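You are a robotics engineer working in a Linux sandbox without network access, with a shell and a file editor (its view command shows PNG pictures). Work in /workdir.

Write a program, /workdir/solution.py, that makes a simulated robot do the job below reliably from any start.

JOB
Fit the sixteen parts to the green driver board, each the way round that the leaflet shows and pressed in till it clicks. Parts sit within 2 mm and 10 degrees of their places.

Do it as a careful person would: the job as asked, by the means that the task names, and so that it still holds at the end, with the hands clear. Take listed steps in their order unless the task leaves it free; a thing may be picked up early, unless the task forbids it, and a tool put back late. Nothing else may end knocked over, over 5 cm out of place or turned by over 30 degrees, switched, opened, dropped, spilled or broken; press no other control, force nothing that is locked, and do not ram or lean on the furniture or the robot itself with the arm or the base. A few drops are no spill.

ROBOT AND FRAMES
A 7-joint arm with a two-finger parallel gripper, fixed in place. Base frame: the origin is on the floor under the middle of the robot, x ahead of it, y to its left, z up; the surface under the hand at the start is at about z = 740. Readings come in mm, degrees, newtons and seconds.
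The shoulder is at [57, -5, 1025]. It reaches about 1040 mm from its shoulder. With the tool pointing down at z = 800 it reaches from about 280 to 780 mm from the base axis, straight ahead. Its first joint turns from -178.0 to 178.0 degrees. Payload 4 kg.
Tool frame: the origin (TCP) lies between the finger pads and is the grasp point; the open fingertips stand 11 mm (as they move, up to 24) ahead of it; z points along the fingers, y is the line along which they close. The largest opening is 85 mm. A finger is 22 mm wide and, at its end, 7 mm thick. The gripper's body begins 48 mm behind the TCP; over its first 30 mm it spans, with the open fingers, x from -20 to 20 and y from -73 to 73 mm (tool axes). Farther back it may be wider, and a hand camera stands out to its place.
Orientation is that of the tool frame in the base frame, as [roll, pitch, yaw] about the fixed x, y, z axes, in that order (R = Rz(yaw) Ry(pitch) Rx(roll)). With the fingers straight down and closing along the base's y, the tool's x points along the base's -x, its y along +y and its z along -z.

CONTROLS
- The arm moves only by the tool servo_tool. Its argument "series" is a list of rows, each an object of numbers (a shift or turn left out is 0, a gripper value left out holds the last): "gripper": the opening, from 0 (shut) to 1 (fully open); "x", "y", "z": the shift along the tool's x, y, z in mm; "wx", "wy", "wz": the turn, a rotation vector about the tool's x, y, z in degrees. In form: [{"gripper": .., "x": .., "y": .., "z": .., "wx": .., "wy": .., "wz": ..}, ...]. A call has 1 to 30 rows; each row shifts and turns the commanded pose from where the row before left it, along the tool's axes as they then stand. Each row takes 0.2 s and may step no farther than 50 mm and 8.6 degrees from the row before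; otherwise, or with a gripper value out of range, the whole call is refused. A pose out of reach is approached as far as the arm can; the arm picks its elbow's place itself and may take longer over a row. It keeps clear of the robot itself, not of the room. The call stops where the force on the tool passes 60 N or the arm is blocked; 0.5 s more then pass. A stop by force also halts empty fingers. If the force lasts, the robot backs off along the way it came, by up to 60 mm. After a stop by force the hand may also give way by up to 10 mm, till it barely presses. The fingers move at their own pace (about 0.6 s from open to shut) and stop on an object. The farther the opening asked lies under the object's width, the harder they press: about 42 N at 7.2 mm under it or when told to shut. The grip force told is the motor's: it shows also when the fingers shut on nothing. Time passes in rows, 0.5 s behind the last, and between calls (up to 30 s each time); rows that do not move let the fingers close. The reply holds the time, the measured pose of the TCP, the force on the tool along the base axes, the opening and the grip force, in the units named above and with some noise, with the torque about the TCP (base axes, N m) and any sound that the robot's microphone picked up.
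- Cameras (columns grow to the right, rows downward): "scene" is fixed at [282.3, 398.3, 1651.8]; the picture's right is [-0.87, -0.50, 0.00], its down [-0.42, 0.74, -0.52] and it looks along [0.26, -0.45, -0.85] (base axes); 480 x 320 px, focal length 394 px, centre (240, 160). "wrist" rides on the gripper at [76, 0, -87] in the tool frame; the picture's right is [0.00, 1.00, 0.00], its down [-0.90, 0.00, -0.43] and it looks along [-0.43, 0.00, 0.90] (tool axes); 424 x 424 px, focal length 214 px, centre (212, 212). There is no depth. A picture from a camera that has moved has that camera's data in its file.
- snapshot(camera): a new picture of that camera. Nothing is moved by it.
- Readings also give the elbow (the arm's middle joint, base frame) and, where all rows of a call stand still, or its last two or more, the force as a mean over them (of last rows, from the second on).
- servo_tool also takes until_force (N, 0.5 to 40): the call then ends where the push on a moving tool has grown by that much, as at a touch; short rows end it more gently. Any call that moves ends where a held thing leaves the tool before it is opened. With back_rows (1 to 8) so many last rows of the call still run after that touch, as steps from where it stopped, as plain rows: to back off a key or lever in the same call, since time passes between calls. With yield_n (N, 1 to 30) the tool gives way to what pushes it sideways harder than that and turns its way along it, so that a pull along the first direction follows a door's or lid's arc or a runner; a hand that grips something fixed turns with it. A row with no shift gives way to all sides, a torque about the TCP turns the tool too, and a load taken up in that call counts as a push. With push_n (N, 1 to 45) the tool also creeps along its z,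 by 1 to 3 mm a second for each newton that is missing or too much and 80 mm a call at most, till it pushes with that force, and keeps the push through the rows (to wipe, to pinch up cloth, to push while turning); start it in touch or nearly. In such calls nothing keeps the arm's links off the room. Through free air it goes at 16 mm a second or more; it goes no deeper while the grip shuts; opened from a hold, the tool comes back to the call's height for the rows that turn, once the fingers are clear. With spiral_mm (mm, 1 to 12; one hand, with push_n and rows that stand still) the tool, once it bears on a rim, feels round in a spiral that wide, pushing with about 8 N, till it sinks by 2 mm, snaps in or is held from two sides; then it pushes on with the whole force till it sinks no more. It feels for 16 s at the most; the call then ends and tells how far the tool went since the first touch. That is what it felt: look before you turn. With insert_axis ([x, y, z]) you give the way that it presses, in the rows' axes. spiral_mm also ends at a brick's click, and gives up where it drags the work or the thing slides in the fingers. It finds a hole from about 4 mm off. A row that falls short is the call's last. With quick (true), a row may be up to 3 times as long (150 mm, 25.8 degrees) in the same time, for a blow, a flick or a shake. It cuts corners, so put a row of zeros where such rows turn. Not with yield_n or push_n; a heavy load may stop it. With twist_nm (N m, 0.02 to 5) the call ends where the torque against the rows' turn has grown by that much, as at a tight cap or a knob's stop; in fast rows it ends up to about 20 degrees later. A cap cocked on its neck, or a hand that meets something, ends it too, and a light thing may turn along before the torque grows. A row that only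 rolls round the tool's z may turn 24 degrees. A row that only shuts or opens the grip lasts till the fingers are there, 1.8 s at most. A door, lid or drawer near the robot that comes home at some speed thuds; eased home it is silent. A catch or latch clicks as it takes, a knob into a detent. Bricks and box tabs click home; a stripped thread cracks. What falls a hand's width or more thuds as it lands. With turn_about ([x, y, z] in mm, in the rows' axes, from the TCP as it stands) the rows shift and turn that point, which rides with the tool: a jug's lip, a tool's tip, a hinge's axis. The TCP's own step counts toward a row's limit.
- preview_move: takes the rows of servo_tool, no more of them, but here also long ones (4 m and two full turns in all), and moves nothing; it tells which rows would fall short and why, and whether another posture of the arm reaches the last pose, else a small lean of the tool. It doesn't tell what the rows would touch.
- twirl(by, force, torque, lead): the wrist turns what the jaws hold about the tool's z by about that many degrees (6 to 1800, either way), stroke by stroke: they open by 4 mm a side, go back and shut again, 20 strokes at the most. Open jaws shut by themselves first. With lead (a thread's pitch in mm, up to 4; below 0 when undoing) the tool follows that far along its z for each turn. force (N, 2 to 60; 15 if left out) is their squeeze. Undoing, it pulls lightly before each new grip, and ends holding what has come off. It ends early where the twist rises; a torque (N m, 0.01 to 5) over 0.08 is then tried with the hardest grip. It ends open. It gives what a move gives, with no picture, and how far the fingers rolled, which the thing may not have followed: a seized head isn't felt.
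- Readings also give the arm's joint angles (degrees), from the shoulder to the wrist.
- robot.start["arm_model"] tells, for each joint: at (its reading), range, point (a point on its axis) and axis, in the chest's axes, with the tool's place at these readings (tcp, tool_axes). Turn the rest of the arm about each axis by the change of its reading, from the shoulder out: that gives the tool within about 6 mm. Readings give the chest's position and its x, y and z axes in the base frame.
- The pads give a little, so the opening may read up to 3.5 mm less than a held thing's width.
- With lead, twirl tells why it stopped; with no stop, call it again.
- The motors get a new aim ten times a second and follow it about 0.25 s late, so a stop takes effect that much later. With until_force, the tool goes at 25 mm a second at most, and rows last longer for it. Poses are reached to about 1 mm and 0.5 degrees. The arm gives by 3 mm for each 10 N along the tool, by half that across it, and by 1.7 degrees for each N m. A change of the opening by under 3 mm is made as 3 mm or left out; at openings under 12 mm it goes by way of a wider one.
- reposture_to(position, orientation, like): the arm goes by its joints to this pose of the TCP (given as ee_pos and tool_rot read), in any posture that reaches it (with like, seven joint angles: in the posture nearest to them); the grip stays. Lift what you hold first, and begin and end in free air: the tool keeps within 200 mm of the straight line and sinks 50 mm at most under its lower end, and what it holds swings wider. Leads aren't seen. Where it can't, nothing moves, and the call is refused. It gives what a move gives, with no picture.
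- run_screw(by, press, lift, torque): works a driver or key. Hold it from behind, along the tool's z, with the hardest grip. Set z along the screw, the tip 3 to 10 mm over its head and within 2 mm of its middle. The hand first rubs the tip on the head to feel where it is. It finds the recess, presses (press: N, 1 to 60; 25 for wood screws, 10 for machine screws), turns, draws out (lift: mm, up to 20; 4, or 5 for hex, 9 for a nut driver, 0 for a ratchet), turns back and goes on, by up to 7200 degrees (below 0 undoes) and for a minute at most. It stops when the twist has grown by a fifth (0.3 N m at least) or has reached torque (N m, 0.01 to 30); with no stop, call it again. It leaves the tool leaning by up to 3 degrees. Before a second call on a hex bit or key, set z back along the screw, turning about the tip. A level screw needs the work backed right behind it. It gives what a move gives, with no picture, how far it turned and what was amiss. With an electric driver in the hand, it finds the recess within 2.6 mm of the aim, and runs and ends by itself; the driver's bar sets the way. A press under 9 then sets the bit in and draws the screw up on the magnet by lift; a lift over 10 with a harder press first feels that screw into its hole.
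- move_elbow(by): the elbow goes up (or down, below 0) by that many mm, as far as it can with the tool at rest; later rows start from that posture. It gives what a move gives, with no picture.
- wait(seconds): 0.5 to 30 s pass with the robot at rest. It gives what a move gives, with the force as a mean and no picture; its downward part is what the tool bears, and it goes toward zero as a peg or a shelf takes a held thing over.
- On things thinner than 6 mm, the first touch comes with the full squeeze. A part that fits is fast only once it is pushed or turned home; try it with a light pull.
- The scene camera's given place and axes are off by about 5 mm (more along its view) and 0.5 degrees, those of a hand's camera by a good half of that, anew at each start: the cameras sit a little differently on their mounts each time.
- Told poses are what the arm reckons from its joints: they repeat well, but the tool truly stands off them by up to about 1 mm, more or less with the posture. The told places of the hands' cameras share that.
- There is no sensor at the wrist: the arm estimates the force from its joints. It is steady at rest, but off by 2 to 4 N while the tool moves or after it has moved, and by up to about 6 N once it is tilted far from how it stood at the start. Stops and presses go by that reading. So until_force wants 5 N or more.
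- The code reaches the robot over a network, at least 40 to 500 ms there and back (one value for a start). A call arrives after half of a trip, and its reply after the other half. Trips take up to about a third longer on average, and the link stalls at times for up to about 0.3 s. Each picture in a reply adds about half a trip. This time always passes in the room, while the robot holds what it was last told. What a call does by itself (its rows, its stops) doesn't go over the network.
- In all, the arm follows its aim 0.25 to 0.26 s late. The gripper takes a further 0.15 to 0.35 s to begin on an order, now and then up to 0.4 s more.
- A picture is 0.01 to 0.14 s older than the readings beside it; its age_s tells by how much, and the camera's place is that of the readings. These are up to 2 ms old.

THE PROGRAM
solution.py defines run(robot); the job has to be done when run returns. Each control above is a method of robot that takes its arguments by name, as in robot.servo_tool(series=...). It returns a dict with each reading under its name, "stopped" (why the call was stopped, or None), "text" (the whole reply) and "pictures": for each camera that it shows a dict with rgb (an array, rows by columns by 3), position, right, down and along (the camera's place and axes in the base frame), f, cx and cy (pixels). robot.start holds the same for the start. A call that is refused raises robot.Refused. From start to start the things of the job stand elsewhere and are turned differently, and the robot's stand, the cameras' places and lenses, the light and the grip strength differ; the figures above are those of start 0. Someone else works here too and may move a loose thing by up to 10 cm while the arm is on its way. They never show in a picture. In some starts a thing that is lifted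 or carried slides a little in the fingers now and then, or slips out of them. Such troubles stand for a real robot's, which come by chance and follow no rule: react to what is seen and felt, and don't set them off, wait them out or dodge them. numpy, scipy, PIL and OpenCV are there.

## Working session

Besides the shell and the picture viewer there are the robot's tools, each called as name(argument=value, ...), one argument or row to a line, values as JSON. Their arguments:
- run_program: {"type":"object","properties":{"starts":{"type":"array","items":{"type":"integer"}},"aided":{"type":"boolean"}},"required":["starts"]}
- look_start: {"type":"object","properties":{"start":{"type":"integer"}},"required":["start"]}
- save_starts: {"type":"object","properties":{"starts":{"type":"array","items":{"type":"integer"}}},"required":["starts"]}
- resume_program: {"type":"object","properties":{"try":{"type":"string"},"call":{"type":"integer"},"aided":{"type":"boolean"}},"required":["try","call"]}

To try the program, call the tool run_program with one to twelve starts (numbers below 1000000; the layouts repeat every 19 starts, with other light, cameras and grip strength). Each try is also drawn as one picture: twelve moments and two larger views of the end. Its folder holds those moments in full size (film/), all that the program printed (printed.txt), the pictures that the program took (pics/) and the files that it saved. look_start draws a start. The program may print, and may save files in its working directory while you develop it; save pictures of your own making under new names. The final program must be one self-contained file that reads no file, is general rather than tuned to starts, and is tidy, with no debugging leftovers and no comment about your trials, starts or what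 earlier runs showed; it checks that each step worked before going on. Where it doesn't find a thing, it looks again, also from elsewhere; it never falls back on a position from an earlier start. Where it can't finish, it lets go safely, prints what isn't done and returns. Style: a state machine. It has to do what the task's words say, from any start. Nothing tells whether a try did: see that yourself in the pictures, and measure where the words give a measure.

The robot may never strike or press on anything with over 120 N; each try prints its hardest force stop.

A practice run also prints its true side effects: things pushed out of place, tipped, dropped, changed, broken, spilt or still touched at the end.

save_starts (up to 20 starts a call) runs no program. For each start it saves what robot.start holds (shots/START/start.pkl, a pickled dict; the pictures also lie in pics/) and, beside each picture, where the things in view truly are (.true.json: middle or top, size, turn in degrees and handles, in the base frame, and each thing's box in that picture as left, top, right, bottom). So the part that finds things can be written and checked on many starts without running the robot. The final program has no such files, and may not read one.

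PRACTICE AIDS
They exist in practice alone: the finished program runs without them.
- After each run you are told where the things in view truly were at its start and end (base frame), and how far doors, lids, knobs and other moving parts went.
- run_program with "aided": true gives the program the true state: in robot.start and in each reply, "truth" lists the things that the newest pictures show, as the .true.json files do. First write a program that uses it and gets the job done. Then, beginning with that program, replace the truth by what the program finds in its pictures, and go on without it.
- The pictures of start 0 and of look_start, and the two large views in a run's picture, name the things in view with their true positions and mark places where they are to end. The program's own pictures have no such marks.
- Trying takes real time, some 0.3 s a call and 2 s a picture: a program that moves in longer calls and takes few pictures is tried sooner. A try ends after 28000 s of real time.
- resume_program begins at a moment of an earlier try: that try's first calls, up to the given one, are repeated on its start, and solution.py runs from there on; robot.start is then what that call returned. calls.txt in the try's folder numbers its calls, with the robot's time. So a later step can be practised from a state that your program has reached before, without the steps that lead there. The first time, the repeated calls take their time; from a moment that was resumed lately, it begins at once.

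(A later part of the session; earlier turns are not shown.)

```bash
cd /workdir && wc -l src/*.py dev/trace.py && cat src/j_job.py
```

```text
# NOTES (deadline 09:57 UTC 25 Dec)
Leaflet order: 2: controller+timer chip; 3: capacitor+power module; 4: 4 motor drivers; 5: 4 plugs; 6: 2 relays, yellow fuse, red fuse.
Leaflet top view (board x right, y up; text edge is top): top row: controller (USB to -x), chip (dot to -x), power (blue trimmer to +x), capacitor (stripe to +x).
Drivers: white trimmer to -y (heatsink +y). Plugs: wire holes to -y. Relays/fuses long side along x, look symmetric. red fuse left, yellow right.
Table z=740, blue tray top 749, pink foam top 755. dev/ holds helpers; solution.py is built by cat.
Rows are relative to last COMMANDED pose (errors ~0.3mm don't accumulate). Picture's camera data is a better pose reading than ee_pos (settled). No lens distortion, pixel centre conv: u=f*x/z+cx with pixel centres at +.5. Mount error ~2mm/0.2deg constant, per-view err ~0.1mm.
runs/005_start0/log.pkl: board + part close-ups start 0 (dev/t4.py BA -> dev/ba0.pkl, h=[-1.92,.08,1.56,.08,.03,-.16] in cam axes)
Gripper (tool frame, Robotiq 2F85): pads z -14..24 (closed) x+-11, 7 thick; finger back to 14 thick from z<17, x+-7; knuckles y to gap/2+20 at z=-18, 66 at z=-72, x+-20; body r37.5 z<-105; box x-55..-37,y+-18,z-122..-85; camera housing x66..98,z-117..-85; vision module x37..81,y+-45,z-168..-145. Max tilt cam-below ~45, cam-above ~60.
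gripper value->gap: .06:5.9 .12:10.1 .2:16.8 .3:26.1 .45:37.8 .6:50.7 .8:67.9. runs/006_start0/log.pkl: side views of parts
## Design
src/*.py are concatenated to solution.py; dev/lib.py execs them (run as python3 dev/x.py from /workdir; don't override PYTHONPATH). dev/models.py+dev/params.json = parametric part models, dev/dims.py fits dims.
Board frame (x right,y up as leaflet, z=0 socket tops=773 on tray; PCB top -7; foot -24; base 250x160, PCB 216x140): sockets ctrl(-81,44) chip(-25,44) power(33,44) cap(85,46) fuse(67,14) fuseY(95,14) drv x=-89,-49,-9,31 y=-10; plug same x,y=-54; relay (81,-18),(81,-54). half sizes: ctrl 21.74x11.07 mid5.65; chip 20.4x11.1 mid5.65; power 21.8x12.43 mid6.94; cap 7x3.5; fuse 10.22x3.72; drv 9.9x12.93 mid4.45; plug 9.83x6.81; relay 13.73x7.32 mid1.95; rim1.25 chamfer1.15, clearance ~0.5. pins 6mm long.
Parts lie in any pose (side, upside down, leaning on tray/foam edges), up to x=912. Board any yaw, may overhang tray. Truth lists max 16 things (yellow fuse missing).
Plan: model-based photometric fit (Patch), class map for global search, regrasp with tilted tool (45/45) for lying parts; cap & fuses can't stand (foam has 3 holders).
IK posture() in src/g_arm.py matches robot to 2deg; reposture_to(like=) works (20deg/s, settles). Servo line lags ~2-3mm at reply when arm is stretched. Keep prints SHORT in runs (tool output echoes them); write logs to files. ~3 min real per 75 pictures.
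Tray 700x300 with 2 pink pads fixed; glare can whiten parts. Dataset runs (dev/e5.py, load(dir) in dev/lib.py): runs/007_*, 008_*, 009_*.
    82 src/a_head.py
   129 src/b_shape.py
    88 src/c_things.py
   201 src/d_fit.py
   170 src/e_board.py
   120 src/f_ground.py
   344 src/g_parts.py
   278 src/h_arm.py
   260 src/i_grasp.py
   482 src/j_job.py
    77 dev/trace.py
  2231 total


# --------------------------------------------------------------------------- the job

SURVEY = [(550, 0, (-330, -60, 210, 480)), (650, 15, (360, 100, -160, -380)), (770, 25, (-260, -30, 200, 430))]
SURVEY_SHIFTS = [(0, 0, 1000), (-45, 70, 965), (-70, -60, 980), (-130, 20, 955)]
PROBES = [0, 1.3, -1.3, 0]
HOVER = 4.5
PICKS_PER_ROUND, ROUNDS = 12, 2


class Job:
    """A state machine: each state is a method that does one step, checks it and gives the next state."""

    def __init__(self, robot):
        self.arm = Arm(robot)
        self.board = self.ground = self.socket = self.part = self.hold = self.last_place = None
        self.loose, self.fitted, self.mirages = [], {}, []
        self.tries, self.surveys, self.round = collections.Counter(), 0, 1

    # ---- what is known

    def bodies(self, without=None):
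        """The shapes and poses of the sockets and of all parts but one."""
        return ([(s.shape, self.board @ s.mouth) for s in SOCKETS] + [(SHAPES[s.kind], self.board @ pose) for s, pose in self.fitted.items()]
                + [(p.shape, p.pose) for p in self.loose if p is not without])

    def obstacles(self, without=None):
        if self.ground is None:
            return Obstacles(Relief(np.full(Relief.SIZE, BOARD_TOP + 30, "f4")))
        return Obstacles(self.ground.relief.with_bodies([(BOARD_SHAPE, self.board)] + self.bodies(without)))

    def bedding(self):
        """The relief that loose parts rest on."""
        return self.ground.relief.with_bodies([(BOARD_SHAPE, self.board)] + self.bodies()[:len(SOCKETS) + len(self.fitted)])

    def evidences(self, views, without=None):
        bodies = self.bodies(without)
        return [Evidence(view, self.ground, self.board, bodies) for view in views]

    def missing(self):
        return collections.Counter(s.kind for s in SOCKETS if s not in self.fitted) - collections.Counter(p.kind for p in self.loose)

    def replace(self, old, new=None):
        self.loose = [p for p in self.loose if p is not old] + ([new] if new else [])
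        if old is self.part:
            self.part = new

    def spot_missing(self, views):
        """Adds the parts that these views show and that are not known yet."""
        def is_new(part):
            return not any(map(part.overlaps, self.loose)) and not any(
                kind == part.kind and np.linalg.norm(place - part.middle) < 12 for kind, place in self.mirages)

        while self.missing() and (found := spot_parts(self.evidences(views), self.missing(), self.ground, self.bedding(), is_new)):
            self.loose += found

    def study(self, part, views):
        """Sightings, the best first, of a loose part from the views that show its place."""
        evidences, bedding = showing(self.evidences(views, part), part.middle, 6), self.bedding()
        if not evidences:
            return []
        axes, middles, _ = search(part.kind, evidences, part.middle, bedding)
        axes, middles = np.vstack([axes, part.pose.R[None]]), np.vstack([middles, part.middle])
        return locate(part.kind, evidences, axes, middles, bedding, self.bodies(part))

    def track_board(self, views, others=(), rough=False):
        """Follows the board in new views. Tells whether it is there."""
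        others = [(p.shape, p.pose) for p in self.loose] + list(others)
        for softs in ((1.5, 1, 0.7, 0.7), (None, None, 2.2, 1.5, 1, 0.7, 0.7))[rough:]:
            board, _, misfit = fit_board(views, self.board, softs, self.fitted, others)
            if misfit < BOARD_MISFIT:
                self.board = board
                return True
        return False

    def track_held(self, view):
        """Follows the part in the fingers. Tells whether it is there."""
        if self.arm.gap < 2.5:
            return False
        part, moved = in_hand(self.socket.kind, self.evidences([view])[0], self.gripped, self.bodies())
        self.hold = view.tool.inv() @ part.pose
        if moved:
            self.gripped = self.hold
        return True

    def offset(self, pose):
        """A part's pose in the frame of the socket's mouth."""
        return (self.board @ Pose(self.twin, self.socket.mouth.t)).inv() @ pose

    # ---- looking

    def look_at(self, place, earlier=(), distance=110):
        """A view of a place from a new side, as a list; empty if the camera cannot get there."""
        obstacles = self.obstacles()
        pose = viewpoint(place, obstacles, self.arm.aim, earlier, distance)
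        return [self.arm.look()] if pose and self.arm.travel(pose, obstacles, gap=OPEN) else []

    def look_around(self, places, distance):
        views = []
        for place in places:
            views += self.look_at(place, views, distance)
        return views

    def look_over_board(self, count):
        return self.look_around([self.board @ (x, 0, 0) for x in np.linspace(-50, 50, count)], 160)

    def look_over_table(self):
        views, obstacles = [], self.obstacles()
        shift = np.array(SURVEY_SHIFTS[self.surveys % len(SURVEY_SHIFTS)])
        self.surveys += 1
        for x, lean, ys in SURVEY:
            for y in ys:
                axes = pointing_down(0, leaning(lean, 0))
                if self.arm.travel(Pose(axes, shift + (x, min(y, 480 - shift[1]), 0) - axes @ CAMERA_IN_TOOL.t), obstacles, gap=OPEN):
                    views.append(self.arm.look())
        return views

    # ---- states: finding things

    def survey(self):
        """Finds the tray, the leaflet, the board and the parts, and calibrates the camera's mount on the board."""
        views = self.look_over_table()
        board, tray = spot_board(views), find_tray(views)
        leaflet = tray and (find_leaflet(views, tray) or tray @ Pose(turn(LEAFLET_LEAN * Y), (TRAY_SHAPE.hi[0] + 20, 0, 0)))
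        if board and tray:
            self.board, self.ground = board, Ground(views, tray, leaflet)
            if near := self.look_over_board(5):
                board = fit_board(near, board, (None,), self.fitted)[0]
                self.board, self.arm.mount, misfit = fit_board(near + views, board, (None, None, 2.2, 1.5, 1, 0.7, 0.7), self.fitted, calibrate=True)
                if misfit < BOARD_MISFIT:
                    self.ground, self.loose = Ground(views, find_tray(views) or tray, leaflet), []
                    self.spot_missing(views + near)
                    return self.choose
        self.tries["survey"] += 1
        return self.survey if self.tries["survey"] < 5 else self.leave

    def choose(self):
        """Takes up the next empty socket in the leaflet's order, and a part for it."""
        waiting = [s for s in SOCKETS if s not in self.fitted and self.tries[s] < PICKS_PER_ROUND * self.round]
        if not waiting:
            return self.review
        if waiting[0] is not self.socket:
            self.socket, self.searches = waiting[0], 0
        parts = [p for p in self.loose if p.kind == self.socket.kind]
        if not parts:
            return self.seek
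        on_board = {p: (np.abs((self.board.inv() @ p.middle)[:2]) < BOARD_SHAPE.hi[:2]).all() for p in parts}
        self.part = min(parts, key=lambda p: (not on_board[p], np.linalg.norm(p.middle - self.arm.aim.t) + 300 * self.doubt() * RANDOM.random()))
        return self.inspect

    def doubt(self):
        """How much chance is let into the plans, so that what has failed is not done again the same way."""
        return min(1.5 * self.tries["failures", self.socket], 6)

    def failed(self, state):
        self.tries["failures", self.socket] += 1
        return state

    def seek(self):
        """Looks for a part that is not where it was: first around its last place, then all over the table."""
        self.searches += 1
        if self.last_place is not None:
            places = [self.last_place + turn(bearing * Z) @ X * 45 for bearing in (0, 120, 240)]
            views, self.last_place = self.look_around(places, 190), None
        elif self.searches < 8:
            views = self.look_over_table() + self.look_over_board(2)
            if not self.track_board(views, rough=True):
                return self.survey
            self.loose = [p for p in self.loose if (near := showing(self.evidences(views, p), p.middle, 3))
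< truncated lines 218-222 >
....spot_missing(views)
        return self.choose

    def inspect(self):
        """Looks at the part from several sides until it is sure how it lies, and at its neighbours with it."""
        if self.tries[self.socket] >= PICKS_PER_ROUND * self.round:
            return self.choose
        views = []
        for count in range(1, 7):
            views += self.look_at(self.part.middle, views)
            if count == 1:
                continue
            sightings = self.study(self.part, views)
            if not sightings or not sightings[0].is_real():
                self.mirages.append((self.part.kind, self.part.middle))
                self.last_place = self.part.middle
                self.replace(self.part)
                self.spot_missing(views)
                self.tries[self.socket] += 0.5
                return self.choose
            self.replace(self.part, sightings[0])
            if count == 2:
                self.spot_missing(views)
                for other in [p for p in self.loose if p is not self.part and np.linalg.norm(p.middle - self.part.middle) < 65]:
                    if (seen := self.study(other, views)) and not seen[0].overlaps(self.part):
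                        self.replace(other, seen[0] if seen[0].is_real() else None)
            elif lead(sightings) > 0.1 - 0.015 * (count - 3) and self.part.misfit < 0.45:
                break
        self.mirages = [m for m in self.mirages if m[0] != self.part.kind]
        return self.pick

    # ---- states: handling a part

    def pick(self):
        """Chooses a grasp, checks the part's place from just above it, and takes it."""
        self.tries[self.socket] += 1
        arm, part, obstacles = self.arm, self.part, self.obstacles(self.part)
        sunk = np.clip(self.bedding().clearance(part.pose @ part.shape.tips), -2, 2)
        part.pose = part.pose.shifted(-sunk * Z)
        self.plan = Plan(self.socket, self.board, obstacles)
        choice, rough = self.plan.first_grasp(part.pose, obstacles, self.doubt()), False
        if choice is None or self.tries["failures", self.socket] % 4 == 3:
            choice, rough = rough_grasp(part, obstacles, self.doubt()), True
            if choice is None or self.tries["failures", self.socket] % 4 == 2:
                return self.drag
            self.failed(None)
        _, grasp, self.width, slack = choice
        tool = part.pose @ grasp
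        fingers = tool @ hand_points(self.width, slack)[0]
        gap, self.away = obstacles.fine.clearance(fingers), unit(Z - tool.R[2, 1] * tool.R[:, 1])
        height = max((part.pose @ part.shape.tips)[:, 2].max() - fingers[:, 2].min() + 6, 14)
        if not arm.travel(tool.shifted(height * self.away), self.obstacles(), gap=self.width + 2 * slack):
            return self.failed(self.inspect)

        view, expected = arm.look(), part.pose.shifted(sunk * Z)
        prior = (expected, information(Pose(t=part.middle), expected.t, (0.5, 0.5, 0.35), (0.8, 0.8, 1)))
        seen = Sighting(part.kind, *refine(part.kind, [view], expected, self.bodies(part), prior=prior, wary=True), self.evidences([view], part), None)
        if seen.support < 0.15 * part.support or np.linalg.norm(seen.middle - part.middle) > 4:
            return self.failed(self.inspect)

        tool = seen.pose @ grasp
        arm.reach(tool.shifted(height * self.away), rest=0)
        reached = arm.reach(tool.shifted(3 * self.away), rest=0)
        if reached and not arm.reach(tool.shifted(-(gap + 2 if gap < 1 else 0) * self.away), 0.7):
            arm.shift(max(gap, 0.3) * self.away)
        if reached:
            tool = arm.measured()
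            arm.open(0)
        gripped = reached and arm.gap > 2.5
        if not gripped:
            arm.open(self.width + 2 * slack)
        arm.shift(8 * self.away, 4, rest=0)
        arm.shift(24 * Z, rest=2)
        if not gripped:
            return self.failed(self.inspect)
        self.replace(part)
        self.last_place = part.middle
        hold = tool.inv() @ seen.pose
        hold = Pose(swing(hold.R @ grasp.R[:, 1], Y) @ hold.R, hold @ part.shape.middle) @ Pose(t=-part.shape.middle)
        self.hold = self.gripped = hold.shifted(-(hold @ grasp.t)[1] * Y)
        return self.put_aside if rough or not -3.2 < arm.gap - self.width < 2.2 else self.weigh

    def drag(self):
        """Slides a part that cannot be gripped to a better place, with the shut fingertips on its top."""
        arm, part, obstacles = self.arm, self.part, self.obstacles(self.part)
        points = part.pose @ lattice(part.shape.solids, 1.5)
        points = points[np.linalg.norm((points - part.pose @ weight_middle(part.kind))[:, :2], axis=1) < 4]
        tool = poking(points[points[:, 2].argmax()], obstacles, arm.aim.R)
        shift = dragging(part, self.ground, obstacles, self.doubt())
        if tool and shift is not None and arm.travel(tool.shifted(12 * Z), self.obstacles(), gap=0):
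            arm.follow([tool.shifted(-6 * Z)], 1.5, until_force=TOUCH)
            arm.shift(shift, 3, push_n=5, insert_axis=(arm.aim.R.T @ -Z).tolist())
            arm.withdraw(35 * Z)
            part.pose, part.middle = part.pose.shifted(shift / 2), part.middle + shift / 2
        return self.failed(self.inspect)

    def weigh(self):
        """Sees how the part sits in the fingers, and decides whether it can go in like that."""
        if not self.track_held(self.arm.look()):
            return self.lost
        obstacles = self.obstacles()
        cost, self.twin = self.plan.entry(self.hold, self.width, obstacles)
        if cost >= REGRASP:
            spots = free_spots(self.ground, obstacles, self.arm.aim.t)
            other, self.place = self.plan.staging(self.hold, self.width, spots, obstacles, self.doubt())
            if other < cost:
                return self.stage
        self.misses = 0
        return self.carry if np.isfinite(cost) else self.failed(self.put_aside)

    def load(self):
        return self.hold @ lattice(SHAPES[self.socket.kind].solids, 5)

    def stage(self):
        """Sets the part down on another side, or turned, for a better grasp."""
        arm = self.arm
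        if not arm.travel((self.place @ self.hold.inv()).shifted(14 * Z), self.obstacles(), self.load()):
            return self.failed(self.put_aside)
        view = arm.look()
        if not self.track_held(view):
            return self.lost
        return self.set_down(self.place @ self.hold.inv(), view)

    def put_aside(self):
        """Sets the part down as it hangs, on free ground."""
        arm, obstacles = self.arm, self.obstacles()
        if arm.gap > 2.5:
            tool = setting_down(arm.aim, self.load(), free_spots(self.ground, obstacles, arm.aim.t), self.width, obstacles)
            if arm.travel(tool.shifted(16 * Z), obstacles, self.load()):
                return self.set_down(tool, arm.look())
            self.tries["stuck"] += 1
            if arm.gap > 2.5:
                return self.put_aside if self.tries["stuck"] < 12 else self.leave
        return self.lost

    def set_down(self, tool, view):
        arm, kind = self.arm, self.socket.kind
        if arm.reach(tool.shifted(4 * Z), rest=0):
            arm.reach(tool.shifted(-4 * Z), 0.7)
        if arm.gap < 2.5:
            return self.lost
        pose = arm.measured() @ self.hold
        arm.open(max(self.width, arm.gap) + 2 * WIDE)
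        arm.withdraw(35 * unit(Z - tool.R[2, 1] * tool.R[:, 1]))
        self.part = Sighting(kind, pose, None, 0.17, self.evidences([view]), None)
        self.loose.append(self.part)
        self.hold = None
        return self.inspect

    def lost(self):
        """The part has left the fingers: it is looked for below them."""
        self.hold, self.last_place, self.searches = None, np.array([*(self.arm.aim @ (0, 0, 20))[:2], FOAM]), 0
        self.mirages = []
        self.arm.shift(max(BOARD_TOP + 85 - self.arm.aim.t[2], 0) * Z)
        return self.seek

    # ---- states: fitting a part

    def over_socket(self, height, probe=0):
        """The tool pose that holds the part this high over its socket, moved by a probe along it."""
        tool = self.board @ Pose(self.twin, self.socket.mouth.t + height * Z) @ self.hold.inv()
        return tool.shifted(probe * self.board.R[:, self.socket.shape.hi[:2].argmax()])

    def observe(self):
        """A view in which the held part and the board are followed, and the state to go to if one of them is gone."""
        view = self.arm.look()
        if not self.track_held(view):
            return view, self.lost
        if not self.track_board([view], [(SHAPES[self.socket.kind], view.tool @ self.hold)]):
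            return view, self.failed(self.resurvey)
        return view, None

    def resurvey(self):
        if self.hold:
            self.put_aside()
        return self.survey

    def carry(self):
        """Brings the part over its socket."""
        if not self.arm.travel(self.over_socket(30), self.obstacles(), self.load()):
            return self.failed(self.put_aside) if self.arm.gap > 2.5 else self.lost
        return self.observe()[1] or self.align

    def align(self):
        """Steers the pins over the socket's mouth by what the camera sees of both."""
        probe = PROBES[self.misses % len(PROBES)]
        for _ in range(4):
            cost, twin = self.plan.entry(self.hold, self.width, self.obstacles())
            if not np.isfinite(cost) or not np.allclose(twin, self.twin):
                self.arm.shift(25 * Z)
                return self.failed(self.put_aside)
            self.arm.reach(self.over_socket(HOVER, probe), 5, rest=2)
            view, trouble = self.observe()
            if trouble:
                self.arm.shift(25 * Z)
                return trouble
            goal = self.over_socket(HOVER, probe)
            if np.linalg.norm(goal.t - view.tool.t) < 2 and goal.angle_to(view.tool) < 2:
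                break
        self.arm.trim(goal, self.hold.t)
        return self.insert

    def insert(self):
        """Presses lightly, then a little harder, and feels whether the pins sink into the socket."""
        arm, down = self.arm, -self.board.R[:, 2]
        arm.shift((HOVER - 1.5) * down, 1.5, rest=0)
        clicked = arm.push(down, 5, 8)
        start = arm.aim.t
        clicked = clicked or arm.push(down, 15, 8)
        if not clicked and (arm.aim.t - start) @ down < 1.2:
            arm.push(down, 5, 6)
            clicked = arm.push(down, 20, 10, spiral_mm=2.5)
        self.tries["clicked", self.socket] = clicked
        return self.seat

    def seat(self):
        """Pushes the gripped part home."""
        arm, down = self.arm, -self.board.R[:, 2]
        self.tries["clicked", self.socket] = self.tries["clicked", self.socket] or any(arm.push(down, force) for force in (24, 31))
        arm.push(down, 2, 8)
        if self.tries["clicked", self.socket]:
            return self.release
        board = self.board
        view, trouble = self.observe()
        if trouble == self.lost:
            return trouble
        if not trouble and self.offset(view.tool @ self.hold).t[2] < -2.4:
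            return self.release
        self.misses += 1
        self.board = board
        arm.withdraw(14 * Z)
        if self.misses >= len(PROBES):
            return self.failed(self.put_aside)
        return self.observe()[1] or self.align

    def release(self):
        arm = self.arm
        arm.open(arm.gap + 3.5)
        arm.withdraw(self.board.R[:, 2] * (SHAPES[self.socket.kind].hi[2] + 12))
        self.hold, self.presses = None, 0
        return self.verify

    def verify(self):
        """Looks whether the part is home, still stands proud in its socket or has fallen over."""
        arm, socket, kind = self.arm, self.socket, self.socket.kind
        arm.open(45)
        views, clicked = [arm.look()], self.tries["clicked", socket]
        for _ in range(3):
            poses = [self.board @ Pose(self.twin, socket.mouth.t - depth * Z) for depth in (6, BARRIER)]
            self.track_board(views, [(SHAPES[kind], poses[not clicked])])
            evidences, options = self.evidences(views), []
            for depth in (6, BARRIER):
                pose = self.board @ Pose(self.twin, socket.mouth.t - depth * Z)
                prior = (pose, information(pose, pose.t, (0.5, 0.5, 3), (6, 6, 2)))
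                options.append(Sighting(kind, *refine(kind, views, pose, self.bodies(), prior=prior), evidences, None))
            part = max(options, key=lambda s: s.rating)
            offset = self.offset(part.pose)
            inside = part.support > 0 and part.misfit < 0.6 and np.linalg.norm(offset.t[:2]) < 1.6 and offset.t[2] < -1.2 and offset.angle_to(Pose()) < 11
            if inside and offset.t[2] < -4.3 and (clicked or self.presses >= 2):
                self.fitted[socket] = Pose(self.twin, socket.home.t)
                return self.choose
            if inside and self.presses < 3 and (not clicked or len(views) > 2):
                self.part = part
                return self.press
            views += self.look_at(part.middle, views)
        self.part, self.tries["clicked", socket] = part, 0
        self.loose.append(part)
        return self.failed(self.inspect)

    def press(self):
        """Presses the part home with the shut fingertips."""
        arm, kind, down = self.arm, self.socket.kind, -self.board.R[:, 2]
        top = self.board @ (self.socket.mouth.t + self.twin @ MODULE_TOPS.get(kind, (0, 0, SHAPES[kind].hi[2])) - 6 * Z)
        tool = poking(top, self.obstacles(), arm.aim.R)
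        self.presses += 1
        self.loose.append(self.part)
        ready = tool and arm.travel(tool.shifted(-16 * down), self.obstacles(), gap=0, margin=6)
        self.loose.pop()
        if ready:
            arm.follow([tool.shifted(-5 * down)], 3, until_force=TOUCH)
            if any(arm.push(down, force) for force in (22, 28 + 4 * self.presses)):
                self.tries["clicked", self.socket] = 1
            arm.withdraw(-40 * down)
        return self.verify

    # ---- states: ending

    def review(self):
        """Looks the board over, and goes back to sockets that are still empty."""
        self.round += 1
        return self.choose if len(self.fitted) < len(SOCKETS) and self.round <= ROUNDS else self.leave

    def leave(self):
        """Lets go, takes the hand clear and tells what is not done."""
        arm = self.arm
        if self.hold and arm.gap > 2.5:
            arm.shift(-90 * Z, 4, until_force=TOUCH)
            arm.open(arm.gap + 2 * WIDE)
        arm.shift(max(BOARD_TOP + 130 - arm.aim.t[2], 0) * Z)
        arm.open(OPEN)
        left = [s.kind for s in SOCKETS if s not in self.fitted]
        print("Not fitted: " + ", ".join(left) + "." if left else "All sixteen parts are fitted.")


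def run(robot):
    state = Job(robot).survey
    while state:
        state = state()
```

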